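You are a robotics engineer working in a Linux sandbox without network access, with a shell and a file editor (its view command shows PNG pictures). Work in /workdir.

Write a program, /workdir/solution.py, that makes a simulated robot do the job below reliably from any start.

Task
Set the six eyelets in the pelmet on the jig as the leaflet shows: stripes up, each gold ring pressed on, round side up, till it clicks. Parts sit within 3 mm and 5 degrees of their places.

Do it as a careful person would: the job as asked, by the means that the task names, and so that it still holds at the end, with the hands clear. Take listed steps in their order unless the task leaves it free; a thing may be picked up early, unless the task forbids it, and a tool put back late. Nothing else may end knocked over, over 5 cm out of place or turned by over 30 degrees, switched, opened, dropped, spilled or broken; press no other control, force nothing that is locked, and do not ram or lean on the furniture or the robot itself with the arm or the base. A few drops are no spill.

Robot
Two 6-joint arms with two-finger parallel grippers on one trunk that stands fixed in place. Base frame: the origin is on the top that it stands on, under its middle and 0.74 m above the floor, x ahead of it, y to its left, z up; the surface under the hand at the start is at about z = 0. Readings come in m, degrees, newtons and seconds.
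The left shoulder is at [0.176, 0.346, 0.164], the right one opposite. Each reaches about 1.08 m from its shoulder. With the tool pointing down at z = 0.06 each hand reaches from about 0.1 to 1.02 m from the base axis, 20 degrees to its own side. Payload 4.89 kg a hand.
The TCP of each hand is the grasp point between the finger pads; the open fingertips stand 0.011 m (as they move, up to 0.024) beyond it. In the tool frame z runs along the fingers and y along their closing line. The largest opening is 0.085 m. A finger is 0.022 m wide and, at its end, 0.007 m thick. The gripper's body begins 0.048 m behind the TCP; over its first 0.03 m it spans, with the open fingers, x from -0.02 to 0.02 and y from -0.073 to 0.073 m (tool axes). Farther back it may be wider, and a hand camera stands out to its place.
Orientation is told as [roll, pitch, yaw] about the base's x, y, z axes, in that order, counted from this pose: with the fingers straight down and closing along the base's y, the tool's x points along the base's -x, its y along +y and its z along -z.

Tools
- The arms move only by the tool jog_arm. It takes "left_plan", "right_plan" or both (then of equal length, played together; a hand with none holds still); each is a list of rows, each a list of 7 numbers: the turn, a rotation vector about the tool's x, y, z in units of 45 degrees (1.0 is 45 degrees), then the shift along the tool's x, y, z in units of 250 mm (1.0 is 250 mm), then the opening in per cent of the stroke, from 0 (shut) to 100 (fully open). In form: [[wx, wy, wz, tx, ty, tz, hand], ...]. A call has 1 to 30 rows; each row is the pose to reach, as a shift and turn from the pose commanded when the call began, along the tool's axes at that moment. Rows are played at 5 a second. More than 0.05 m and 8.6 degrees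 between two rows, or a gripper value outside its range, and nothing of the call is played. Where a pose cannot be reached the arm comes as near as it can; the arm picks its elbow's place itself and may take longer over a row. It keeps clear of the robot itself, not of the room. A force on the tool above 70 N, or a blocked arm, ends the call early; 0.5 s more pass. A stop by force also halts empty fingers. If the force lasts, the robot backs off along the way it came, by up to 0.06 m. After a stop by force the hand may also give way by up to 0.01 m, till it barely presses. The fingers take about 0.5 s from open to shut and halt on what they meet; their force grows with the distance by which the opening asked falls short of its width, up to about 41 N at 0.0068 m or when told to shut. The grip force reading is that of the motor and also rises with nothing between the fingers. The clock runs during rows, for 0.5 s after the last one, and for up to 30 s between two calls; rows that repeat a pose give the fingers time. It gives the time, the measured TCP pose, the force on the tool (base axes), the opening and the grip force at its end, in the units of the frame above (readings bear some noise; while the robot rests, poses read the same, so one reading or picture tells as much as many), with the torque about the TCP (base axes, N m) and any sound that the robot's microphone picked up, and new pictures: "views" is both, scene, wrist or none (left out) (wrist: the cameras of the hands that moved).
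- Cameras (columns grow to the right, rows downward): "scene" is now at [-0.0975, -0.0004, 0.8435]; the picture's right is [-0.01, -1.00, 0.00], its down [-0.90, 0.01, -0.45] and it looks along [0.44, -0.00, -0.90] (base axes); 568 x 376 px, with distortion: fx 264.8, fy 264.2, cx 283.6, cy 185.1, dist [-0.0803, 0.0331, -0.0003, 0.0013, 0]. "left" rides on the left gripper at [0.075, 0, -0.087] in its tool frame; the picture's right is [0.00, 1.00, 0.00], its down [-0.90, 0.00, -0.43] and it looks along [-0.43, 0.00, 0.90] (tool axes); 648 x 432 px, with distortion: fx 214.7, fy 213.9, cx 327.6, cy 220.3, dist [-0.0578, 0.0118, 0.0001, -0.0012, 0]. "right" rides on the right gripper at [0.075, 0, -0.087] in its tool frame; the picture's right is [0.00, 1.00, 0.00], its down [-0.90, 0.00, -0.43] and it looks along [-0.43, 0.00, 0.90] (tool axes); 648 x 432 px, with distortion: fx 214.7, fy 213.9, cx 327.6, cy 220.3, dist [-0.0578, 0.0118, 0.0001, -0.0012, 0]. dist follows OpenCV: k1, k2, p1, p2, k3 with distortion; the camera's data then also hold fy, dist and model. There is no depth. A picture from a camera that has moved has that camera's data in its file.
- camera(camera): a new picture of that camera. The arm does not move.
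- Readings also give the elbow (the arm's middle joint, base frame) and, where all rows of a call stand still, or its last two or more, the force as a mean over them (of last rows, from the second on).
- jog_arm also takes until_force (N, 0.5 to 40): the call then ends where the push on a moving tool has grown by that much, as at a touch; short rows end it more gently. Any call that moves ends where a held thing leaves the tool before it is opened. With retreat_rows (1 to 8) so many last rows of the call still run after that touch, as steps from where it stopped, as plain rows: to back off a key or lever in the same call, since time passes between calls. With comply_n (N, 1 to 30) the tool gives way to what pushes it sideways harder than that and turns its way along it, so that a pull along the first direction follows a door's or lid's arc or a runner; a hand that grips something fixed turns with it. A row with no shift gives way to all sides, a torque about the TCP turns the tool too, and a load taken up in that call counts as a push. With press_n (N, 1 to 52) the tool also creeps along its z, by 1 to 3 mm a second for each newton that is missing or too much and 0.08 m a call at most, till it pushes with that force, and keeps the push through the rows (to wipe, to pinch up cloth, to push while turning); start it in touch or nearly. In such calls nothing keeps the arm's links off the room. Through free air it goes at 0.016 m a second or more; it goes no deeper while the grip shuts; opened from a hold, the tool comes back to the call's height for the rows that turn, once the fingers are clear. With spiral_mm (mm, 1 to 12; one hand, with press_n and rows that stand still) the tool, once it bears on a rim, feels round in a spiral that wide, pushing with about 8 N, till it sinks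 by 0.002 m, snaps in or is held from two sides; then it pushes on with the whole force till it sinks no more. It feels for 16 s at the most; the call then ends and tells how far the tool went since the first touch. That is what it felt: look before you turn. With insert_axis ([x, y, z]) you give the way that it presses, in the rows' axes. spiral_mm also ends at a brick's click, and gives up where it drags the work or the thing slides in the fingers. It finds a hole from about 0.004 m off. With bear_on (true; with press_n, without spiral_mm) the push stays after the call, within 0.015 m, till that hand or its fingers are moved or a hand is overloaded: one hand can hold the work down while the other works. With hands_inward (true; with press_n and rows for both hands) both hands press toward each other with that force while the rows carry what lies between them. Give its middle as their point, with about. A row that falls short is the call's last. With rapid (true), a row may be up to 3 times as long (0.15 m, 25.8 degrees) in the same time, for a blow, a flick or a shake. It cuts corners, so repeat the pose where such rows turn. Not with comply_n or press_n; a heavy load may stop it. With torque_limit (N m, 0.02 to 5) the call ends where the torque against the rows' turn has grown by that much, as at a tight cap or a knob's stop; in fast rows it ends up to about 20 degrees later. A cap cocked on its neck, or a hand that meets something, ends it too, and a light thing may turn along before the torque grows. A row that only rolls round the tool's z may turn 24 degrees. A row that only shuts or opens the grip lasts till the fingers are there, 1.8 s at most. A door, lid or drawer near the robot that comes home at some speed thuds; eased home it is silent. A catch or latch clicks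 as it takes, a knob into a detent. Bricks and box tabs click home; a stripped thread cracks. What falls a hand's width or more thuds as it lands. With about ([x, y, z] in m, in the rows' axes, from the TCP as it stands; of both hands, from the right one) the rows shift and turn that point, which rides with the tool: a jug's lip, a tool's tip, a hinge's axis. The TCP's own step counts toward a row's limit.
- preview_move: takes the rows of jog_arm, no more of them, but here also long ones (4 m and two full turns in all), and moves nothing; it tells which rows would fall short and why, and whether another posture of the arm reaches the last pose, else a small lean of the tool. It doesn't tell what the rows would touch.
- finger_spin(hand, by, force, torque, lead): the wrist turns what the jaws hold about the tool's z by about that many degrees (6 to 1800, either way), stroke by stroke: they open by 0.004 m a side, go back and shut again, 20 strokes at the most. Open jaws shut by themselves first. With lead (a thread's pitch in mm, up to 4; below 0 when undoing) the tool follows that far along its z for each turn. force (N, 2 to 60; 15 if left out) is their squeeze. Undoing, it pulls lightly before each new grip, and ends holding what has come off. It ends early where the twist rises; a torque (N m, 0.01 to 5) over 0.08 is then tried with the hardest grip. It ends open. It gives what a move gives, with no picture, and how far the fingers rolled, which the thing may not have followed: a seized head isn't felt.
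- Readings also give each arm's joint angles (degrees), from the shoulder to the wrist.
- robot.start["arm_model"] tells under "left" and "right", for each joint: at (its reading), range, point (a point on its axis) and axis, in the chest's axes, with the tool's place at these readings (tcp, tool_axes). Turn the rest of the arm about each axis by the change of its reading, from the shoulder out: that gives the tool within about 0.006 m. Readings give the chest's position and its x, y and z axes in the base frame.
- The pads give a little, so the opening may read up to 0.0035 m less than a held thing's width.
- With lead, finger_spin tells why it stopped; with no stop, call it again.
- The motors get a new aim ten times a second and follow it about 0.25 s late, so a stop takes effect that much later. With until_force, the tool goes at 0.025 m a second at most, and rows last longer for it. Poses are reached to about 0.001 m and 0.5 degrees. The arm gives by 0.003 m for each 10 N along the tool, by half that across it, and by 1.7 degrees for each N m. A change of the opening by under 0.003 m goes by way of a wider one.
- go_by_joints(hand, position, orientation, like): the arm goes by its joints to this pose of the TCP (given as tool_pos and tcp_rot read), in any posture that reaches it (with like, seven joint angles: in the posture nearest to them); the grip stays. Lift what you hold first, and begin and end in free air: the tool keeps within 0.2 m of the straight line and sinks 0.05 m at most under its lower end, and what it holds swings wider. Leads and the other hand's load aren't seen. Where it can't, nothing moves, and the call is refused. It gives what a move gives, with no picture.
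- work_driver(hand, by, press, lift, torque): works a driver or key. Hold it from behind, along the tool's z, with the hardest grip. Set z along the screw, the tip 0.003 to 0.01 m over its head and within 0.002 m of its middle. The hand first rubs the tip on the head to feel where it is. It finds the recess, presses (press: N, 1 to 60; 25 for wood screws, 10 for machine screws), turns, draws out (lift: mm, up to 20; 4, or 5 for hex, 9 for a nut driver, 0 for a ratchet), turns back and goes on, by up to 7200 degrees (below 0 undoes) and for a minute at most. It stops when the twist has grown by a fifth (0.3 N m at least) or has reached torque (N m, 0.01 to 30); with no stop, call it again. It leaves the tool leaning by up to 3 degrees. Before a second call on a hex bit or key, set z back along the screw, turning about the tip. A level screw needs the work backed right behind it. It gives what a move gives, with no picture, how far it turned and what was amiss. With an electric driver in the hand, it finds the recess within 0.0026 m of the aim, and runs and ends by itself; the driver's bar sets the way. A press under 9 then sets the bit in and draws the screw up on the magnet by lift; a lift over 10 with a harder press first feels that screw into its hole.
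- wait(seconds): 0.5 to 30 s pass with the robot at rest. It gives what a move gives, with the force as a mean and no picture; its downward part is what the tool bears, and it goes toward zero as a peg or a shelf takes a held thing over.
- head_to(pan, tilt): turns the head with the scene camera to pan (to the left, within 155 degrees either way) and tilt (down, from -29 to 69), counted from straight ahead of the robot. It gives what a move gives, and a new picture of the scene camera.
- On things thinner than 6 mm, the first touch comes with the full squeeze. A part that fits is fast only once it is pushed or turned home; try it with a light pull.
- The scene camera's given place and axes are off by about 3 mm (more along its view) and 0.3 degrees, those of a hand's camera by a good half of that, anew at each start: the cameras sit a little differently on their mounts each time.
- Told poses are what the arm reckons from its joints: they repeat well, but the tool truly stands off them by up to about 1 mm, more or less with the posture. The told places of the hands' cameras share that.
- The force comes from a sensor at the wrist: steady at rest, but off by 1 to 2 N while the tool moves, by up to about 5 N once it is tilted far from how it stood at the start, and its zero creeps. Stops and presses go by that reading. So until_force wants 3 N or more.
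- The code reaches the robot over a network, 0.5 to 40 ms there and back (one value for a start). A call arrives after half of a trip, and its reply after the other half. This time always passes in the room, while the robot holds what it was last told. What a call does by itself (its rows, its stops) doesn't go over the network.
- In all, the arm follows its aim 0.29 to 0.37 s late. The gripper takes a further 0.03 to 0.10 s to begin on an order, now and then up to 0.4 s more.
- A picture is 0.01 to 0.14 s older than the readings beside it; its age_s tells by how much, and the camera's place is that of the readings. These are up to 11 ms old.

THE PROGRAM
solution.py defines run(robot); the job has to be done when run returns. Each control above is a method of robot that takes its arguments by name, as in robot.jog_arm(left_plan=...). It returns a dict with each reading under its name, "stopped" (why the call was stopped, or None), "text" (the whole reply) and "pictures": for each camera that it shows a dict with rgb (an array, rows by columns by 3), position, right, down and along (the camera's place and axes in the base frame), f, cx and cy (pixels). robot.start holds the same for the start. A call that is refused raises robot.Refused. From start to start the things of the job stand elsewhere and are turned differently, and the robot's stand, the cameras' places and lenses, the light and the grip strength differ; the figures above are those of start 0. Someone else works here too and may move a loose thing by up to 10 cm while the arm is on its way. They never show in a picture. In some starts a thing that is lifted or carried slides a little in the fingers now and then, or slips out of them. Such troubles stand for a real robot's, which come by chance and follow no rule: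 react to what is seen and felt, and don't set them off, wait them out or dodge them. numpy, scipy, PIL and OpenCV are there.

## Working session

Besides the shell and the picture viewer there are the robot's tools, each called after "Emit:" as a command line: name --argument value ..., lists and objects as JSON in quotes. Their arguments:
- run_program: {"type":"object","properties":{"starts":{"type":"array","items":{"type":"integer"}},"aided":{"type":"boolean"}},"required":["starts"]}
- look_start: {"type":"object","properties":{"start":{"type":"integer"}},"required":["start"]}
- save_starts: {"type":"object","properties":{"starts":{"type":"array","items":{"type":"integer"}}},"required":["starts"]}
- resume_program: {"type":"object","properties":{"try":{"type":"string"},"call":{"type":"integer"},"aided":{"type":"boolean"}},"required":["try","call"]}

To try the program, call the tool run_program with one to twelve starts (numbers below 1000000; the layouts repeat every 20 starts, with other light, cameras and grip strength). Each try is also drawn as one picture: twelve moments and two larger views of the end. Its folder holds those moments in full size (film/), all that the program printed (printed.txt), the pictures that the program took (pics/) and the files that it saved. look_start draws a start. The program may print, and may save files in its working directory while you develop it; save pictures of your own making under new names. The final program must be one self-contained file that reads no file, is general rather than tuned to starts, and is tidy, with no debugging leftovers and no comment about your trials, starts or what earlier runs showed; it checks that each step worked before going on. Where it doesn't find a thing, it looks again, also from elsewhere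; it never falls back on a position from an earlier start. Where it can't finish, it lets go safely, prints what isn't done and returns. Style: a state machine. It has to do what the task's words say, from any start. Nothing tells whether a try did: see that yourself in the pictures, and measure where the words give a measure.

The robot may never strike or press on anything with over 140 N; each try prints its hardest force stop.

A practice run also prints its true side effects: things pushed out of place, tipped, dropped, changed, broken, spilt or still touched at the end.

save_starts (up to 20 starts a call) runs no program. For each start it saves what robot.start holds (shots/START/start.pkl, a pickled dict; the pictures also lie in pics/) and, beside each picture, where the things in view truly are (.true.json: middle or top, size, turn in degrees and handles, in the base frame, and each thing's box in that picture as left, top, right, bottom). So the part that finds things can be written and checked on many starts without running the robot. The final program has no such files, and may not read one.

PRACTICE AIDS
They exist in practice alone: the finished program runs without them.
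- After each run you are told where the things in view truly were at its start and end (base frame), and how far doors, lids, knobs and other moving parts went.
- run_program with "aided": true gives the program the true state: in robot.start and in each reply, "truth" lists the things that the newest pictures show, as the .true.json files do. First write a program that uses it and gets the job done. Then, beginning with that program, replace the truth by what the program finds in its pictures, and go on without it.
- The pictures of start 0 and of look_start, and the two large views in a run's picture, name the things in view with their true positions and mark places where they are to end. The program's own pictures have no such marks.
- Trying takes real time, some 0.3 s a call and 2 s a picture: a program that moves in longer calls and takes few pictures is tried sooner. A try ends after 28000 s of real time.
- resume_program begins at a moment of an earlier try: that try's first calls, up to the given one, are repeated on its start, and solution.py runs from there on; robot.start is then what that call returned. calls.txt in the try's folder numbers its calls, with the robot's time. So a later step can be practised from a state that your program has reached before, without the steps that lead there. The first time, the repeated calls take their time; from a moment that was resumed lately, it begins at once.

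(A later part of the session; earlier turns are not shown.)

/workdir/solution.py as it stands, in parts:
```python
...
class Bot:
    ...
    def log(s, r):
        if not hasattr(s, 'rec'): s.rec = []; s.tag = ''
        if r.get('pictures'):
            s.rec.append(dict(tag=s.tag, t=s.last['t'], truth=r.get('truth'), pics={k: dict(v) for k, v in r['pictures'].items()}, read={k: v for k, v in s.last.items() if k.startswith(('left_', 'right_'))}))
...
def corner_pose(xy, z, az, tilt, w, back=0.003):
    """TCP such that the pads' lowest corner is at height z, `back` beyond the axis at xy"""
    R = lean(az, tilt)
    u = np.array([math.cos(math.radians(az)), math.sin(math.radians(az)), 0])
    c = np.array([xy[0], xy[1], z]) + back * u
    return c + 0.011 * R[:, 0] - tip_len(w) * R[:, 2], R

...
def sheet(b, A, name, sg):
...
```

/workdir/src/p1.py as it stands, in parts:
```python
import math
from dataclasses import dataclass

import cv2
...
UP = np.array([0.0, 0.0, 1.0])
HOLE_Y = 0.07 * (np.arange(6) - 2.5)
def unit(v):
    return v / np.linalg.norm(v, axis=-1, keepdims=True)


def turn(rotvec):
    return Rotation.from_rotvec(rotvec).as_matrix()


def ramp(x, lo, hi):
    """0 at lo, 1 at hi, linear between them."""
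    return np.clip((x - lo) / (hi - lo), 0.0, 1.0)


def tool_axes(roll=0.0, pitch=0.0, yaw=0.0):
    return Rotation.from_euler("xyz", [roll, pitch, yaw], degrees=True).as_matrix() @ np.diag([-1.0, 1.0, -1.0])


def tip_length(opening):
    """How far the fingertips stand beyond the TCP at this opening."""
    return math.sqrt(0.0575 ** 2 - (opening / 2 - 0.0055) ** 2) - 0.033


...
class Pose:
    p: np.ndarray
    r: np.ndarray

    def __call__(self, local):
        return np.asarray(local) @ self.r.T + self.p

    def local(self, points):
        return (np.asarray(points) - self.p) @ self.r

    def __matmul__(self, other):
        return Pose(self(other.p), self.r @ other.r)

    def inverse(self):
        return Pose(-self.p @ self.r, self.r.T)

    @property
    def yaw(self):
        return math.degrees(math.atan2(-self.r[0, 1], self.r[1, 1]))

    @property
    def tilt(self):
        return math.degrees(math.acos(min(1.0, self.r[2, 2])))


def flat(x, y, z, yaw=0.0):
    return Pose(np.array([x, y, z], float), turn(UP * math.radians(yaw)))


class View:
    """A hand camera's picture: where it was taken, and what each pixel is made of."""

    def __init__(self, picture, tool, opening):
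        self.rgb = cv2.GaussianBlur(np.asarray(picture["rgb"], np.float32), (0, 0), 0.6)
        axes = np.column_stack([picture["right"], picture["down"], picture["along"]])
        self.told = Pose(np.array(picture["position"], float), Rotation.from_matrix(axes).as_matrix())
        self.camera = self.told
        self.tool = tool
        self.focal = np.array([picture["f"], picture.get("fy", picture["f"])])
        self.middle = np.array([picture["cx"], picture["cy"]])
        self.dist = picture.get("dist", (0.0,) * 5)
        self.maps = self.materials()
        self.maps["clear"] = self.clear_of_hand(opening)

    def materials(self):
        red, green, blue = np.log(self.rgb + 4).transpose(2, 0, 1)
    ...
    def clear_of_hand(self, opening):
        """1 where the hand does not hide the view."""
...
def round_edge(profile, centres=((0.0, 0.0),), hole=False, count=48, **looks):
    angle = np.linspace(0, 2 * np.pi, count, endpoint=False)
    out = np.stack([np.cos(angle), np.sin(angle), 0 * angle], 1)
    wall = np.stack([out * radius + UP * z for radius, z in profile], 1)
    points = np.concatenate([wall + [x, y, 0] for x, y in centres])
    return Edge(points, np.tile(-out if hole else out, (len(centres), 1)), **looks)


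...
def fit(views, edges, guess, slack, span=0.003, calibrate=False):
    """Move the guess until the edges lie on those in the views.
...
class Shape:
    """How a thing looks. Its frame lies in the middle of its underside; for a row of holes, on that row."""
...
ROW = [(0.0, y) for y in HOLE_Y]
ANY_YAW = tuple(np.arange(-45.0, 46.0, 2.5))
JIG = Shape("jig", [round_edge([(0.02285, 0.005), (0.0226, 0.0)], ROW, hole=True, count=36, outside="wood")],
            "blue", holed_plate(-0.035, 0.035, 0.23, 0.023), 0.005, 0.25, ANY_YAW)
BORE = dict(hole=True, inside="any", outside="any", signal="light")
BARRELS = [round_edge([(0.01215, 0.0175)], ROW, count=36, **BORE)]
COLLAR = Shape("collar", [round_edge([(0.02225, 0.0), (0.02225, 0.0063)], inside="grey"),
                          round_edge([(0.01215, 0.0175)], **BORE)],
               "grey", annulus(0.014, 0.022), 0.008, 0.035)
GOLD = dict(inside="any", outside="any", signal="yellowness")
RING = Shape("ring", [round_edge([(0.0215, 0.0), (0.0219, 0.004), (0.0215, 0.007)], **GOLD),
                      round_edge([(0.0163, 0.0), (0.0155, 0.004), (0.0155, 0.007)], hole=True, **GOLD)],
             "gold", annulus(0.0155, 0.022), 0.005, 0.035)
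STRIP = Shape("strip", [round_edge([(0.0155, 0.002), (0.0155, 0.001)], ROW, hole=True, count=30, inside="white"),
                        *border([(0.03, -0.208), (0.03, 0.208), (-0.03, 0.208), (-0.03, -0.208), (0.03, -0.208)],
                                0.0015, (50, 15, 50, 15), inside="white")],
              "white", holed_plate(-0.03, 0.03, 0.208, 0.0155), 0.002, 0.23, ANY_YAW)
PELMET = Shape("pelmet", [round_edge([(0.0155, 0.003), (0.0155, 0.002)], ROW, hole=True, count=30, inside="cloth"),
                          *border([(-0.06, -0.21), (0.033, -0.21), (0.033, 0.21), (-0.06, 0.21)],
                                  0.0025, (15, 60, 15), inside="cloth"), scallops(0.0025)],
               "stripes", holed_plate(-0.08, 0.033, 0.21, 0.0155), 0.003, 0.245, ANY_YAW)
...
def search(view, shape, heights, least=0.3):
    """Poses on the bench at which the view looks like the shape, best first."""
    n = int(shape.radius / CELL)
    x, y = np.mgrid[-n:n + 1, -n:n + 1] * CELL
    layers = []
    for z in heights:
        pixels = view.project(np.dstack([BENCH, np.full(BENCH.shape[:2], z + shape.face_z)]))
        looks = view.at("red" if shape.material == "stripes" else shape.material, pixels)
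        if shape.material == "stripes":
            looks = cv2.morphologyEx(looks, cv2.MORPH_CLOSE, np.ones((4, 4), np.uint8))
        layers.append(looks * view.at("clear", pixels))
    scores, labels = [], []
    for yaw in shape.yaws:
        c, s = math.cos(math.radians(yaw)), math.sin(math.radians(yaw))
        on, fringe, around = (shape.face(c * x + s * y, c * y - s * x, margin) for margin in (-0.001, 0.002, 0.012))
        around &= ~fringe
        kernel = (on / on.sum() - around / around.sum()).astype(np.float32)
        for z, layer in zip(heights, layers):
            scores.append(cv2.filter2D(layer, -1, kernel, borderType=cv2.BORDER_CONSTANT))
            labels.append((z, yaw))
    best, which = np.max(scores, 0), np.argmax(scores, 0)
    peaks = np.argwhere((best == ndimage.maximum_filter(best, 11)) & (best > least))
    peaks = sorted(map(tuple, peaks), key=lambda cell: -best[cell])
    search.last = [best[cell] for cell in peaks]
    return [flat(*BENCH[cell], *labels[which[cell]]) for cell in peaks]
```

View /workdir/v/a.png

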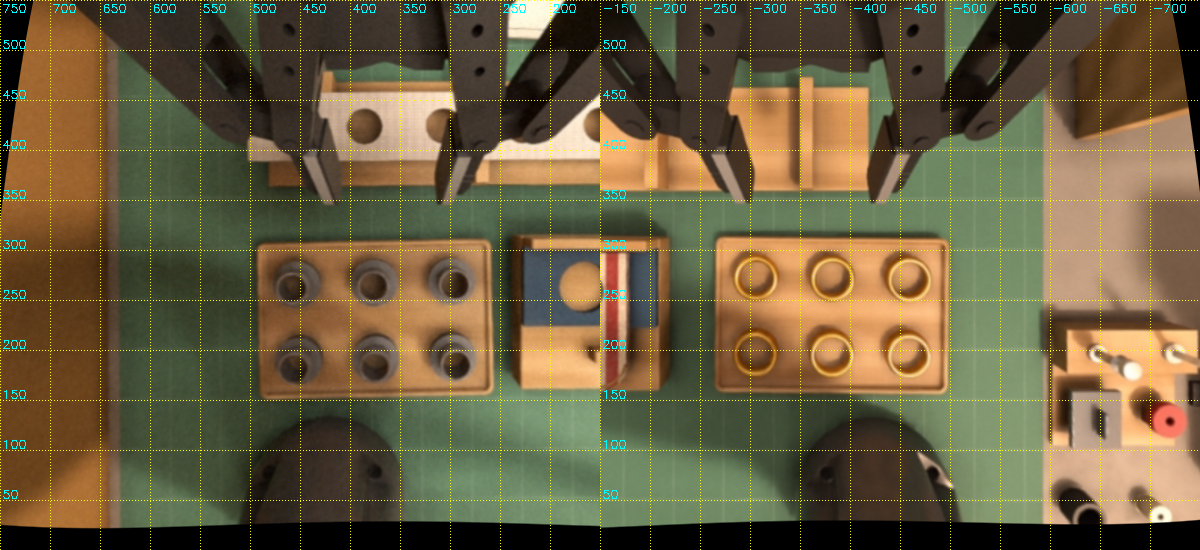

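```bash
cd /workdir/src; python - <<'E'
s=open('p1.py').read()
s=s.replace('''import math
from dataclasses import dataclass
''','''"""Sets the six eyelets of the pelmet on its jig.

As the leaflet shows: a grey collar into each pocket, the buckram strip over their barrels, the striped pelmet over
that, and a gold ring pressed on to each barrel till it clicks. Everything is found with the hand cameras.
Lengths are in metres and angles in degrees.
"""
import math
from dataclasses import dataclass
from enum import Enum, auto
''')
s=s.replace('''GOLD = dict(inside="any", outside="any", signal="yellowness")''','''GOLD = dict(inside="gold", outside="any", signal="yellowness")''')
s=s.replace('''[(0.0155, 0.002), (0.0155, 0.001)]''','''[(0.0157, 0.002), (0.0157, 0.001)]''')
s=s.replace('''JIG = Shape("jig", [round_edge([(0.02285, 0.005), (0.0226, 0.0)], ROW, hole=True, count=36, outside="wood")],
''','''POCKET_WALL = [(0.02285, 0.005), (0.0226, 0.0)]
POCKET = [round_edge(POCKET_WALL, hole=True, outside="wood")]
JIG = Shape("jig", [round_edge(POCKET_WALL, ROW, hole=True, count=36, outside="wood")],
''')
s=s.replace('''BARRELS = [round_edge([(0.01215, 0.0175)], ROW, count=36, **BORE)]
''','''BARREL = [round_edge([(0.01215, 0.0175)], **BORE)]
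BARRELS = [round_edge([(0.01215, 0.0175)], ROW, count=36, **BORE)]
''')
s=s.replace('''[round_edge([(0.02225, 0.0), (0.02225, 0.0063)], inside="grey"),
                          round_edge([(0.01215, 0.0175)], **BORE)],''','''[round_edge([(0.02225, 0.0), (0.02225, 0.0063)], inside="grey"), *BARREL],''')
s=s.replace('''    def __init__(self, picture, tool, opening):''','''    def __init__(self, picture, tool, opening, mount):''')
s=s.replace('''        self.maps["clear"] = self.clear_of_hand(opening)
''','''        self.maps["clear"] = self.clear_of_hand(opening)
        self.camera = self.told @ mount
''')
s=s.replace('''    def inverse(self):''','''    def raised(self, height):
        return Pose(self.p + height * UP, self.r)

    def inverse(self):''')
s=s.replace('''    @property
    def yaw(self):''','''    def apart(self, other):
        """The level distance to another pose."""
        return float(np.linalg.norm((self.p - other.p)[:2]))

    @property
    def yaw(self):''')
s=s.replace("    search.last = [best[cell] for cell in peaks]\n","")
s+='''

def along_sight(view, pose, z):
    """The pose slid along the line of sight to this height."""
    sight = pose.p - view.camera.p
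    return Pose(view.camera.p + sight * (z - view.camera.p[2]) / sight[2], pose.r)


def find_round(view, shape):
    """The collars or rings that the view shows."""
    lean = 8 if shape is COLLAR else 0.1
    found = []
    for guess in search(view, shape, (0.003, 0.027), least=0.45)[:14]:
        tries = [fit([view], shape.edges, along_sight(view, guess, z), (0.01, 0.01, 0.005, lean, lean, 0.01), 0.005)
                 for z in (0.004, 0.021, 0.034)]
        best = max(tries, key=lambda match: match.support)
        pose = best.pose if best.pose.p[2] > 0 else along_sight(view, best.pose, 0.0)
        if best.support > 0.65 and best.seen > 0.6 and -0.012 < best.pose.p[2] < 0.055:
            if all(pose.apart(other) > 0.01 for other in found):
                found.append(pose)
    return found


def find_row(view, shape, heights):
    """The jig, strip or pelmet, if the view shows it."""
    tries = [fit([view], shape.edges, guess, (0.01, 0.01, 0.01, 5, 3, 3), 0.006)
             for guess in search(view, shape, heights)[:3]]
    tries = [match for match in tries if match.support > 0.5 and match.seen > 0.6]
    return max(tries, key=lambda match: match.support * match.seen).pose if tries else None
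'''
open('p1.py','w').write(s)
E
cat > p2.py <<'E'


class Setback(Exception):
    """A step did not work; it is begun again."""


class Hand:
    """One arm. Its rows are reckoned from the measured pose."""

    def __init__(self, robot, side, readings):
        self.robot, self.side, self.readings = robot, side, readings
        self.sign = 1 if side == "left" else -1
        self.base = np.add(readings["arm_model"][side]["point"][0], readings["chest position"])
        self.opening = self.width
        self.mount = flat(0, 0, 0)
        self.clicked = False

    @property
    def pose(self):
        return Pose(np.array(self.readings[self.side + "_tool_pos"], float),
                    tool_axes(*self.readings[self.side + "_tcp_rot"]))

    @property
    def width(self):
        return self.readings[self.side + "_grip_width"]

    def rows(self, poses, step=0.04, swing=8.0):
        rows, start, back = [], flat(0, 0, 0), self.pose.inverse()
        for pose in poses:
            end = back @ pose
            twist = rotation_vector(start.r.T @ end.r)
            count = math.ceil(max(np.linalg.norm(end.p - start.p) / step, np.degrees(np.linalg.norm(twist)) / swing, 1))
            for share in np.arange(1, count + 1) / count:
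                rows.append([*(rotation_vector(start.r @ turn(twist * share)) / (math.pi / 4)).tolist(),
                             *((start.p + (end.p - start.p) * share) / 0.25).tolist(),
                             float(min(100.0, 100 * self.opening / STROKE))])
            start = end
        return rows

    def play(self, rows, **options):
        reply = self.robot.jog_arm(**{self.side + "_plan": rows}, **options)
        self.readings.update(reply)
        self.clicked |= any(line.startswith("heard") and ("snap" in line or "click" in line)
                            for line in reply["text"].splitlines())
        return reply

    def reaches(self, *poses):
        text = self.robot.preview_move(**{self.side + "_plan": self.rows(poses, 4.0, 360.0)})["text"]
        return "fall short" not in text

    def go(self, *poses, opening=None, rest=0, **options):
        """Move through free air."""
        if opening is not None:
            self.opening = opening
        if len(poses) > 1 and len(self.rows(poses)) + rest > 30:
            self.go(*poses[:-1])
            poses = poses[-1:]
        rows = self.rows(poses)
        reply = self.play(rows + rows[-1:] * min(rest, 30 - len(rows)), **options)
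        if reply["stopped"]:
            raise Setback(f"the {self.side} hand was stopped: {reply['stopped']}")
        if np.linalg.norm(self.pose.p - poses[-1].p) > 0.012:
            raise Setback(f"the {self.side} hand fell short")
        return reply

    def look(self, *poses, opening=None):
        """Move, come to rest and take a picture."""
        reply = self.go(*(poses or [self.pose]), opening=opening, rest=2, views="wrist")
        return View(reply["pictures"][self.side], self.pose, self.width, self.mount)

    def feel(self, *poses, force=4.0, step=0.003):
        """Move slowly till the tool bears on something; tells whether it did."""
        way = sum(np.linalg.norm(b.p - a.p) for a, b in zip([self.pose, *poses], poses))
        return bool(self.play(self.rows(poses, max(step, way / 24)), until_force=force)["stopped"])

    def grip(self, opening):
        self.opening = opening
        self.play(self.rows([self.pose] * 2))

    def bring(self, held, goal, exact):
        """Bring the held thing to the goal in ever smaller moves; exact: in its turn too."""
        for gain in (1.0, 0.7, 0.6, 0.6, 0.5):
            now = self.pose @ held
            twist = rotation_vector(goal.r @ now.r.T) * exact
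            if goal.apart(now) < 0.0003 and abs(goal.p[2] - now.p[2]) < 0.001 and np.degrees(abs(twist).max()) < 0.15:
                return
            self.go(Pose(now.p + gain * (goal.p - now.p), turn(gain * twist) @ now.r) @ held.inverse())


@dataclass
class Round:
    """How a collar or a ring is handled."""
    shape: Shape
    side: str           # the hand that it lies nearer to
    width: float        # across which it is gripped
    opening: float
    pinch_z: float      # the pads' lowest corner over its underside
    entry_z: float      # its underside over the pocket's floor, as it begins to go in
    seat_z: float       # the same when it is home
    push: float         # N


@dataclass
class Sheet:
    """How the strip or the pelmet is handled."""
    shape: Shape
    side: str
    seat_z: float


COLLARS = Round(COLLAR, "left", 0.0295, 0.044, 0.0098, 0.005, 0.0, 4.0)
RINGS = Round(RING, "right", 0.044, 0.056, 0.0015, 0.0185, 0.013, 8.0)
SHEETS = Sheet(STRIP, "left", 0.008), Sheet(PELMET, "right", 0.010)

STROKE = 0.085
JIG_Z = 0.020           # the pockets' floor over the bench
BARREL_Z = 0.0185       # a collar's height
TRAVEL_Z = 0.048        # clears all that lies on the bench
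BRIDGE = 0.039          # of a sheet between two holes, by which it is gripped
BRIDGE_OPEN, BRIDGE_SHUT = 0.054, 0.0355
BRIDGE_BITE = 0.0035    # the fingertips reach so far below the sheet
TRIES = 8


def stance(x, y, z, lean=0.0, heading=0.0):
    """A tool pose; with a lean, the wrist stands out from the fingertips toward the heading."""
    return Pose(np.array([x, y, z], float), tool_axes(0.0, lean, heading))


def pinch(part, lean, heading):
    """The tool's pose in the frame of the collar or ring that it grips."""
    axes = tool_axes(0.0, lean, heading)
    beyond = 0.011 * (1 - min(lean, 30) / 41)
    corner = flat(0, 0, part.pinch_z, heading)([-beyond, 0, 0])
    return Pose(corner + 0.011 * axes[:, 0] - tip_length(part.width) * axes[:, 2], axes)


def upright(pose):
    """The pose of a round thing, with no turn about its own axis and no tilt that is too slight to be sure of."""
    axis = np.cross(UP, pose.r[:, 2])
    return Pose(pose.p, turn(unit(axis) * math.radians(pose.tilt)) if pose.tilt > 3.5 else np.eye(3))


def clear_of_room(tool):
    """Whether hand and wrist keep off the side walls and the leaflet."""
    return all(abs(y) < 0.58 and (abs(y) > 0.35 or x < 0.44 + 0.3 * z)
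               for x, y, z in tool([[0, 0, -0.07], [0, 0, -0.15], [0, 0, -0.23]]))


class State(Enum):
    MAKE_ROOM = auto()
    FIND_JIG = auto()
    NEXT_STEP = auto()
    CHECK_POCKET = auto()
    CHECK_BARREL = auto()
    FIND_PART = auto()
    PICK_PART = auto()
    SET_PART = auto()
    PRESS_RING = auto()
    CHECK_SHEET = auto()
    FIND_SHEET = auto()
    PICK_SHEET = auto()
    LAY_SHEET = auto()
    CHECK_ALL = auto()
    RECOVER = auto()
    LEAVE = auto()
    END = auto()


class Job:
    """The state machine: each state is the method of its name, which returns the next state."""

    def __init__(self, robot):
        readings = dict(robot.start)
        self.hands = {side: Hand(robot, side, readings) for side in ("left", "right")}
        self.hand = self.hands["left"]
        self.steps = ([(COLLARS, hole) for hole in range(6)] + [(sheet, None) for sheet in SHEETS]
                      + [(RINGS, hole) for hole in range(5, -1, -1)])
        self.jig = {}           # per hand, as that hand's camera measures it
        self.view = None        # the newest picture of the hand at work
        self.goal = None        # the pocket's floor, or the row of them, where the part in hand belongs
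        self.found = None       # where that part lies
        self.others = []        # where its fellows lie
        self.held = None        # its pose in the tool's frame
        self.lean = 30.0
        self.pressed = set()    # the holes whose ring has clicked
        self.tries = {}
        self.finished = False

    def run(self):
        state = State.MAKE_ROOM
        while state is not State.END:
            try:
                state = getattr(self, state.name.lower())()
            except (Setback, self.hand.robot.Refused) as setback:
                print(f"{self.describe(self.step)}: {setback}")
                if state is State.LEAVE:
                    break
                state = State.RECOVER if self.attempt("setback") <= 2 * TRIES else State.LEAVE
        if not self.finished:
            print("Not done:", ", ".join(map(self.describe, self.steps or [None])))

    # Helpers

    @property
    def step(self):
        return self.steps[0] if self.steps else None

    @property
    def part(self):
        return self.step[0]

    @staticmethod
    def describe(step):
        if step is None:
            return "the last check"
        part, hole = step
        return part.shape.name if hole is None else f"{part.shape.name} {hole + 1}"

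    def attempt(self, what):
        """Count one more attempt at this within the current step."""
        key = self.describe(self.step), what
        self.tries[key] = self.tries.get(key, 0) + 1
        return self.tries[key]

    def look(self, *poses, opening=None):
        self.view = self.hand.look(*poses, opening=opening)
        return self.view

    def park(self, hand):
        place = stance(0.40, 0.40 * hand.sign, 0.22)
        if np.linalg.norm(hand.pose.p - place.p) > 0.01:
            hand.go(hand.pose.raised(max(0.0, 0.12 - hand.pose.p[2])), place)

    def use(self, side):
        if self.hand.side != side:
            self.park(self.hand)
            self.hand, self.view = self.hands[side], None

    def site(self, hole):
        return Pose(self.jig[self.hand.side]([0, HOLE_Y[hole], 0]), np.eye(3))

    def over(self, place, grasp):
        """The tool's pose for the grasp, raised till the fingertips clear everything."""
        return (place @ grasp).raised(max(TRAVEL_Z - place.p[2] - self.part.pinch_z, 0.022) + 0.004)

    def look_at_site(self):
        self.use(self.part.side)
        site = self.site(self.step[1])
        return site, self.look(self.over(site.raised(self.part.seat_z), pinch(self.part, 30, -30 * self.hand.sign)),
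                               opening=0.06)

    def step_done(self):
        self.steps.pop(0)
        return State.NEXT_STEP

    def let_go(self):
        """Set down what the hand still holds, open it and rise."""
        hand = self.hand
        if self.held is not None:
            if hand.width > hand.opening + 0.001 and hand.width > 0.02:
                hand.feel(hand.pose.raised(-(hand.pose @ self.held).p[2]))
            hand.grip(self.part.opening if isinstance(self.part, Round) else BRIDGE_OPEN)
            self.held = None
        hand.go(hand.pose.raised(max(0.005, 0.11 - hand.pose.p[2])))

    # Getting ready

    def make_room(self):
        for hand in (self.hands["right"], self.hands["left"]):
            x, y, z = hand.pose.p
            hand.go(stance(min(x, 0.40), y, max(z, 0.29)))
            self.park(hand)
        return State.FIND_JIG

    def find_jig(self):
        """Find the jig with each hand, and from several views of it how the camera sits on that hand."""
        for side in ("right", "left"):
            if side in self.jig:
                continue
            self.use(side)
            sign = self.hand.sign
            for place in (stance(0.33, 0, 0.12, 30), stance(0.33, 0.1 * sign, 0.2, 30), stance(0.38, 0, 0.2, 15)):
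                jig = find_row(self.look(place, opening=STROKE), JIG, (JIG_Z,))
                if jig:
                    break
            else:
                raise Setback("the jig is not in sight")
            jig = flat(*along_sight(self.view, jig, JIG_Z).p, jig.yaw)
            views = [self.view] + [self.look(jig @ place) for place in (
                stance(0.03, 0.08 * sign, 0.06, 30, -30 * sign), stance(0.0, -0.04 * sign, 0.075, 10, -70 * sign),
                stance(0.0, 0.04 * sign, 0.075, 0, 70 * sign), stance(0.0, 0.0, 0.075))]
            match = fit(views, JIG.edges, jig, (0.01, 0.01, 0.0003, 0.01, 0.01, 3), 0.005, calibrate=True)
            if match.support < 0.6:
                raise Setback("the views of the jig do not agree")
            self.jig[side] = match.pose
            self.hand.mount = self.view.told.inverse() @ self.view.camera
        return State.NEXT_STEP

    def next_step(self):
        if len(self.jig) < 2:
            return State.FIND_JIG
        if not self.steps:
            return State.CHECK_ALL
        if self.part is COLLARS:
            return State.CHECK_POCKET
        return State.CHECK_BARREL if self.part is RINGS else State.CHECK_SHEET

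    # Collars and rings

    def check_pocket(self):
        site, view = self.look_at_site()
        collar = fit([view], COLLAR.edges, site, (0.003, 0.003, 0.003, 8, 8, 0.01), 0.004)
        if (collar.support > 0.8 and collar.pose.apart(site) < 0.0025 and collar.pose.tilt < 3
                and collar.pose.p[2] < site.p[2] + 0.0015):
            return self.step_done()
        pocket = fit([view], POCKET, site, (0.002, 0.002, 0.0001, 0.01, 0.01, 0.01), 0.002)
        self.goal = pocket.pose if pocket.support > 0.75 else site
        return State.FIND_PART

    def check_barrel(self):
        site, view = self.look_at_site()
        hole = self.step[1]
        ring = fit([view], RING.edges, site.raised(RINGS.seat_z), (0.003, 0.003, 0.003, 0.1, 0.1, 0.01), 0.004)
        if ring.support > 0.6 and ring.pose.apart(site) < 0.003:
            if hole in self.pressed and ring.pose.p[2] < site.p[2] + RINGS.seat_z + 0.002:
                return self.step_done()
            self.goal = flat(*ring.pose.p[:2], site.p[2])
            return State.PRESS_RING
        self.pressed.discard(hole)
        barrel = fit([view], BARREL, site, (0.002, 0.002, 0.0001, 0.01, 0.01, 0.01), 0.002)
        self.goal = barrel.pose if barrel.support > 0.7 and barrel.pose.apart(site) < 0.002 else site
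        return State.FIND_PART

    def loose_parts(self, view):
        self.others = find_round(view, self.part.shape)
        taken = [self.site(hole) for hole in range(6) if hole != self.step[1]]
        return [pose for pose in self.others if all(pose.apart(site) > 0.006 for site in taken)]

    def find_part(self):
        """Take a part that has come down on the jig first, or else the nearest from the tray or the bench."""
        if self.attempt("fetch") > TRIES:
            return State.LEAVE
        sign = self.hand.sign
        loose = [pose for pose in self.loose_parts(self.view) if pose.p[2] > 0.014]
        lookouts = [stance(0.34, 0.34 * sign, 0.11, 30), stance(0.33, 0.0, 0.14, 30), stance(0.46, 0.40 * sign, 0.16, 20),
                    stance(0.33, 0.50 * sign, 0.13, 30), stance(0.30, 0.20 * sign, 0.12, 35, -30 * sign),
                    stance(0.38, 0.12 * sign, 0.16, 10), stance(0.38, -0.10 * sign, 0.16, 10),
                    stance(0.30, -0.12 * sign, 0.12, 35, -30 * sign)]
        while not loose and lookouts:
            loose = self.loose_parts(self.look(lookouts.pop(0)))
        if not loose:
            raise Setback("none is in sight")
        self.found = upright(min(loose, key=self.goal.apart))
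        return State.PICK_PART

    def choose_grasp(self):
        """The way to grip that suits the arm best and keeps the fingers off what lies beside the part."""
        hand, part, jig = self.hand, self.part, self.jig[self.hand.side]
        away = self.found.p - hand.base
        natural = float(np.clip(math.degrees(math.atan2(away[1], away[0])), -40, 40))
        others = [other.p for other in self.others if other.apart(self.found) > 0.01]
        choices = []
        for lean, lean_cost in ((30, 0), (40, 25), (15, 30), (0, 50)):
            for heading in natural + np.arange(-90, 91, 15):
                grasp = pinch(part, lean, heading)
                tool = self.found @ grasp
                if abs(heading) > 95 or not clear_of_room(tool):
                    continue
                tips = tool([[x, side * (part.opening / 2 + y), tip_length(part.opening)]
                             for x in (-0.011, 0.0, 0.011) for y in (0.0, 0.008) for side in (-1, 1)])
                crowded = sum(max(0.0, part.width / 2 + 0.003 - np.linalg.norm((tips - p)[:, :2], axis=1).min())
                              for p in others)
                x, y, z = jig.local(tips).T
                top = np.where(x > 0.032, 0.018, np.where(x > -0.037, 0.004, -0.001))
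                crowded += 0.002 * np.sum((x > -0.098) & (x < 0.048) & (abs(y) < 0.234) & (z < top))
                tried = self.tries.get((self.describe(self.step), "grasp", lean, round(heading / 30)), 0)
                choices.append((lean_cost + abs(heading - natural) + 2e4 * crowded + 70 * tried, lean, heading, grasp))
        for _, lean, heading, grasp in sorted(choices, key=lambda choice: choice[0])[:12]:
            if hand.reaches(self.over(self.found, grasp), self.found @ grasp):
                self.lean, self.heading = lean, heading
                return grasp
        raise Setback("it is out of reach")

    def pick_part(self):
        hand, part = self.hand, self.part
        for _ in range(5):
            grasp = self.choose_grasp()
            loose = self.loose_parts(self.look(self.over(self.found, grasp), opening=part.opening + 0.008))
            if not loose:
                raise Setback("it is no longer where it was seen")
            before, self.found = self.found, upright(min(loose, key=self.found.apart))
            if self.found.apart(before) < 0.006:
                break
        else:
            raise Setback("it does not lie still")
        key = self.describe(self.step), "grasp", self.lean, round(self.heading / 30)
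        self.tries[key] = self.tries.get(key, 0) + 1
        tool = self.found @ grasp
        hand.opening = part.opening
        if hand.feel(tool.raised(0.02), tool, force=5.0, step=0.005):
            if hand.pose.p[2] > tool.p[2] + 0.0035:
                raise Setback("the fingers met something on the way down")
            hand.go(hand.pose.raised(0.001))
        self.held = hand.pose.inverse() @ self.found
        self.held.p[1] = 0.0
        hand.grip(0.0)
        if abs(hand.width - part.width) > 0.003:
            raise Setback("the fingers did not close on it")
        self.tries[key] -= 1
        return State.SET_PART

    def see_held(self, *poses):
        """Move, then measure how the collar or ring sits in the fingers."""
        hand, part = self.hand, self.part
        view = self.look(*poses)
        edges = COLLAR.edges[:1] if part is COLLARS else RING.edges
        guess = hand.pose @ self.held
        match = max((fit([view], edges, guess.raised(-sunk), (0.004, 0.004, 0.003, 0.3, 0.3, 0.01), 0.005)
                     for sunk in (0.0, 0.004)), key=lambda match: match.support)
        if abs(hand.width - part.width) > 0.003 or match.support < 0.45:
            raise Setback("it is no longer in the fingers")
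        self.held = hand.pose.inverse() @ match.pose

    def set_part(self):
        hand, part = self.hand, self.part
        lifted = hand.pose.raised(max(TRAVEL_Z - self.found.p[2], 0.008))
        axes = tool_axes(0.0, self.lean, -30 * hand.sign)
        above = Pose(np.append(self.goal.p[:2], max(TRAVEL_Z, self.found.p[2] + 0.008)) - axes @ self.held.p, axes)
        hand.clicked = False
        self.see_held(lifted, above)
        for dither in ((0, 0), (0.0007, 0), (-0.0007, 0), (0, 0.0007), (0, -0.0007)):
            goal = self.goal @ flat(*dither, 0)
            hand.bring(self.held, goal.raised(part.entry_z + 0.003), exact=False)
            hand.feel(hand.pose.raised(part.seat_z - part.entry_z - 0.007), force=part.push)
            left = (hand.pose @ self.held).p[2] - goal.p[2] - part.seat_z
            if hand.clicked or left < 0.0028 or abs(hand.width - part.width) > 0.003:
                break
            self.see_held(hand.pose.raised(0.006))
        else:
            raise Setback("it does not go in")
        if part is RINGS and not hand.clicked and abs(hand.width - part.width) < 0.003:
            hand.feel(hand.pose.raised(-0.008), force=15.0, step=0.002)
        hand.grip(part.opening)
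        self.held = None
        hand.go(hand.pose.raised(0.025))
        if part is RINGS and hand.clicked:
            self.pressed.add(self.step[1])
        return State.NEXT_STEP

    def press_ring(self):
        """Press the ring home with both fingertips."""
        hand, hole, opening = self.hand, self.step[1], 0.031
        presses = self.attempt("press")
        if presses > 3:
            return State.LEAVE
        home = self.goal @ stance(0, 0, RINGS.seat_z + 0.008 + tip_length(opening), 0, (0, -45, 45)[presses - 1] * hand.sign)
        hand.go(home.raised(0.02), opening=opening)
        hand.bring(flat(0, 0, 0), home.raised(0.010), exact=False)
        hand.clicked = False
        if hand.feel(home.raised(-0.003)):
            hand.play(hand.rows([hand.pose] * 10), press_n=25 + 9 * presses)
            hand.go(hand.pose.raised(0.014))
            hand.feel(home.raised(-0.003))
            if hand.clicked or (presses > 1 and hand.pose.p[2] < home.p[2] + 0.0015):
                self.pressed.add(hole)
        hand.go(hand.pose.raised(0.03))
        return State.NEXT_STEP

    # The strip and the pelmet

    def lies_home(self, view, sheet):
        jig = self.jig[self.hand.side]
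        match = fit([view], sheet.shape.edges[1:], jig.raised(sheet.seat_z), (0.003, 0.003, 0.004, 1, 0.1, 1), 0.004)
        ends = jig.local(match.pose([[0, HOLE_Y[0], 0], [0, HOLE_Y[-1], 0]]))
        return (match.support > 0.55 and ends[:, 2].max() < sheet.seat_z + 0.0035
                and np.abs(ends[:, :2] - [[0, HOLE_Y[0]], [0, HOLE_Y[-1]]]).max() < 0.003)

    def check_sheet(self):
        self.use(self.part.side)
        jig = self.jig[self.hand.side]
        view = self.look(jig @ stance(0, 0, 0.085), opening=BRIDGE_OPEN)
        if self.lies_home(view, self.part):
            return self.step_done()
        row = fit([view], BARRELS, jig, (0.002, 0.002, 0.0003, 0.01, 0.01, 0.5), 0.002)
        self.goal = row.pose if row.support > 0.6 else jig
        return State.FIND_SHEET

    def find_sheet(self):
        if self.attempt("fetch") > TRIES:
            return State.LEAVE
        sign = self.hand.sign
        for place in (stance(0.39, 0.25 * sign, 0.15), stance(0.30, 0.05 * sign, 0.17), stance(0.42, 0.36 * sign, 0.22, 10),
                      stance(0.37, 0.12 * sign, 0.22, 10), stance(0.34, 0.30 * sign, 0.20, 25)):
            self.found = find_row(self.look(place), self.part.shape, (0.002, 0.024, 0.04))
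            if self.found:
                return State.PICK_SHEET
        raise Setback("it is not in sight")

    def pick_sheet(self):
        """Put a finger into each of the two middle holes and close them lightly on the bridge between."""
        hand, shape = self.hand, self.part.shape
        grasp = stance(0, 0, tip_length(BRIDGE) - BRIDGE_BITE)
        for _ in range(5):
            before = self.found
            self.found = find_row(self.look((before @ grasp).raised(0.04)), shape, (before.p[2],))
            if not self.found:
                raise Setback("it is no longer where it was seen")
            if self.found.tilt < 2:
                self.found = flat(*self.found.p, self.found.yaw)
            if self.found.apart(before) < 0.003 and abs(self.found.yaw - before.yaw) < 1:
                break
        else:
            raise Setback("it does not lie still")
        tool = self.found @ grasp
        hand.bring(flat(0, 0, 0), tool.raised(0.012), exact=True)
        if hand.feel(hand.pose.raised(tool.p[2] - hand.pose.p[2])):
            hand.go(hand.pose.raised(tip_length(BRIDGE) - tip_length(BRIDGE_OPEN) - 0.0005))
        self.held = hand.pose.inverse() @ self.found
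        hand.grip(BRIDGE_SHUT)
        if not BRIDGE_SHUT + 0.001 < hand.width < BRIDGE + 0.003:
            raise Setback("the fingers did not close on it")
        return State.LAY_SHEET

    def lay_sheet(self):
        """Hold the holes just over the barrels, and let the sheet settle on them."""
        hand, shape = self.hand, self.part.shape
        height = max(TRAVEL_Z + 0.004, self.found.p[2] + 0.012)
        ways = [hand.pose.raised(height - self.found.p[2]), self.goal.raised(height - self.goal.p[2]) @ self.held.inverse()]
        for _ in range(4):
            view = self.look(*ways)
            guess = hand.pose @ self.held
            match = fit([view], shape.edges, guess, (0.005, 0.003, 0.004, 3, 2, 3), 0.006)
            if match.support < 0.45 or hand.width < BRIDGE_SHUT + 0.001:
                raise Setback("it is no longer in the fingers")
            self.held = hand.pose.inverse() @ match.pose
            ends = [[0, HOLE_Y[0], 0], [0, HOLE_Y[-1], 0]]
            if not ways and np.abs(match.pose(ends) - self.goal(ends))[:, :2].max() < 0.0008:
                break
            hand.bring(self.held, self.goal.raised(BARREL_Z + BRIDGE_BITE + 0.003), exact=True)
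            ways = []
        hand.feel(hand.pose.raised(-0.007))
        hand.grip(BRIDGE_OPEN)
        self.held = None
        hand.go(hand.pose.raised(0.03))
        return State.NEXT_STEP

    # The end

    def check_all(self):
        """Look at the whole work once more; a ring that is missing is set again."""
        self.use("right")
        jig = self.jig["right"]
        rings = find_round(self.look(jig @ stance(0.05, 0, 0.09, 30), opening=STROKE), RING)
        missing = [hole for hole in range(6) if all(ring.apart(self.site(hole)) > 0.004 for ring in rings)]
        if missing and self.attempt("check") < 3:
            self.steps = [(RINGS, hole) for hole in missing]
            return State.NEXT_STEP
        self.finished = not missing
        return State.LEAVE

    def recover(self):
        self.let_go()
        return State.NEXT_STEP

    def leave(self):
        self.let_go()
        self.park(self.hand)
        return State.END


def run(robot):
    Job(robot).run()
E
python - <<'E'
s=open('/workdir/src/p1.py').read()
s=s.replace('''def ramp(x, lo, hi):''','''def rotation_vector(matrix):
    return Rotation.from_matrix(matrix).as_rotvec()


def ramp(x, lo, hi):''')
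open('/workdir/src/p1.py','w').write(s)
E
cat > harness.py <<'E'


# ---- dev harness
import pickle, time
np.set_printoptions(suppress=True, precision=1, linewidth=200)
class Tap:
    def __init__(s, robot):
        s.r, s.start, s.Refused, s.rec, s.state, s.n, s.log = robot, robot.start, robot.Refused, [], '', 0, []
        s.last = dict(robot.start); s.seen = {}
    def __getattr__(s, name):
        def call(**kw):
            r = getattr(s.r, name)(**kw); s.n += 1
            if name != 'preview_move': s.last.update(r)
            keys = ('t:', 'left_', 'right_', 'chest', 'head', 'pictures', 'left joints allow', 'right joints allow')
            ex = [l for l in r['text'].split('\n') if not l.startswith(keys) and 'as much as was asked' not in l and 'every row is in reach' not in l]
            h = s.job.hand
            s.log.append(f"{s.n} t{s.last['t']} {s.state} {name[:4]} { {k: v for k, v in kw.items() if 'plan' not in k} } {h.side[0]} {s.last[h.side+'_tool_pos']} {s.last[h.side+'_tcp_rot']} w{h.readings[h.side+'_grip_width'] if name=='preview_move' else r[h.side+'_grip_width']} F{s.last[h.side+'_contact_force']} {ex or ''}")
            if r.get('pictures') and name != 'preview_move':
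                pics = {k: {**v, 'rgb': cv2.imencode('.png', v['rgb'])[1]} for k, v in r['pictures'].items()}
                s.rec.append(dict(n=s.n, tag=s.state, t=r['t'], truth=r.get('truth'), pics=pics, mount=(h.mount.p, h.mount.r), jig={k: (v.p, v.r) for k, v in s.job.jig.items()}, read={k: v for k, v in s.last.items() if k.startswith(('left_', 'right_'))}))
                s.log[-1] += f' PIC{len(s.rec)-1}'
            return r
        return call
def run(robot):
    tap = Tap(robot); job = Job(tap); tap.job = job
    for st in State:
        nm = st.name.lower()
        if nm == 'end': continue
        def wrap(f=getattr(job, nm), nm=nm):
            tap.state = nm + ':' + job.describe(job.step).replace(' ', '')
            try: return f()
            except Setback as e: tap.log.append('SETBACK ' + str(e)); print('call', tap.n, end=' '); raise
        setattr(job, nm, wrap)
    feel = Hand.feel
    def feel2(self, *p, **k):
        r = feel(self, *p, **k)
        if job.held is not None and job.goal is not None:
            tap.log.append(f"   FEEL {tap.state} {((self.pose @ job.held).p - job.goal.raised(job.part.seat_z).p) * 1e3} held {job.held.p * 1e3} click {self.clicked}")
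        return r
    Hand.feel = feel2
    if 'fault' in globals(): fault(job, tap)
    try: job.run()
    finally:
        Hand.feel = feel
        print('END t', tap.last['t'], 'calls', tap.n, 'finished', job.finished, {k: v for k, v in job.tries.items() if v > 1 or k[1] == 'press'})
        pickle.dump(tap.rec, open('rec.pkl', 'wb')); open('log.txt', 'w').write('\n'.join(tap.log))
E
cat > build.sh <<'E'
#!/bin/bash
cd /workdir/src
if [ "$1" = final ]; then cat p1.py p2.py | grep -v "fit.last" > ../solution.py; else cat p1.py p2.py harness.py $2 > ../solution.py; fi
python -c "import ast;ast.parse(open('/workdir/solution.py').read())"
E
chmod +x build.sh; ./build.sh dev; cd ..; python - <<'E'
import solution as S, numpy as np, sys
sys.path.insert(0,'dev'); import lib
print(S.pinch(S.COLLARS,30,-30).p, lib.corner_pose((0,0),.0098,-30,30,.0295,.003)[0], S.pinch(S.COLLARS,0,0).p)
E
```

```text
[-0.0005  0.0003  0.0359] [ 0.0046 -0.0027  0.0359] [-0.022   0.      0.0336]
```

```bash
cd /workdir/src; sed -i 's/(\[-beyond, 0, 0\])/([beyond, 0, 0])/; s/min(lean, 30) \/ 41/min(lean, 30) \/ 39/' p2.py; ./build.sh dev
```

```text
(no output)
```

Emit:
run_program --starts '[0]' --aided true

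```text
start 0: the program ran to its end; ended at 379 s after 242 calls; force stops 0; side effects: none; picture: runs/012_start0/film.png
truly, at the start (base frame, m): buckram strip middle [0.414, 0.277, 0.025], turned -90.0 degrees; striped pelmet middle [0.409, -0.215, 0.026], turned -90.0 degrees; eyelet collar middle [0.197, 0.446, 0.014], turned -89.0 degrees; eyelet collar middle [0.198, 0.373, 0.014], turned -89.0 degrees; eyelet collar middle [0.2, 0.3, 0.014], turned -89.0 degrees; eyelet collar middle [0.269, 0.447, 0.014], turned -89.0 degrees; eyelet collar middle [0.27, 0.374, 0.014], turned -89.0 degrees; eyelet collar middle [0.272, 0.301, 0.014], turned -89.0 degrees; eyelet ring middle [0.204, -0.306, 0.009], turned -91.0 degrees; eyelet ring middle [0.203, -0.379, 0.009], turned -91.0 degrees; eyelet ring middle [0.276, -0.306, 0.009], turned -91.0 degrees; eyelet ring middle [0.275, -0.379, 0.009], turned -91.0 degrees; eyelet ring middle [0.275, -0.452, 0.009], turned -91.0 degrees; leaflet middle [0.595, 0.045, 0.133], turned -92.0 degrees; pelmet rest middle [0.41, -0.215, 0.012], turned -90.0 degrees; back ring tray middle [0.234, 0.374, 0.005], turned -89.0 degrees
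truly, at the end (base frame, m): buckram strip middle [0.271, 0.01, 0.029], turned -90.0 degrees; striped pelmet middle [0.243, 0.01, 0.031], turned -90.0 degrees; eyelet collar middle [0.271, 0.185, 0.029], turned -132.0 degrees; eyelet collar middle [0.271, 0.044, 0.029], turned -101.0 degrees; eyelet collar middle [0.27, -0.094, 0.029], turned -78.0 degrees; eyelet collar middle [0.271, 0.116, 0.029], turned -126.0 degrees; eyelet collar middle [0.27, -0.024, 0.029], turned -105.0 degrees; eyelet collar middle [0.27, -0.165, 0.029], turned -89.0 degrees; eyelet ring middle [0.271, 0.116, 0.037], turned -99.0 degrees; eyelet ring middle [0.27, -0.094, 0.037], turned -77.0 degrees; eyelet ring middle [0.27, -0.165, 0.037], turned -48.0 degrees; eyelet ring middle [0.271, 0.185, 0.037], turned -88.0 degrees; eyelet ring middle [0.271, 0.044, 0.037], turned -70.0 degrees; eyelet ring middle [0.27, -0.024, 0.037], turned -52.0 degrees; buckram rest middle [0.414, 0.277, 0.012], turned -90.0 degrees; front ring tray middle [0.239, -0.379, 0.005], turned -91.0 degrees
END t 378.8 calls 242 finished True {}
```

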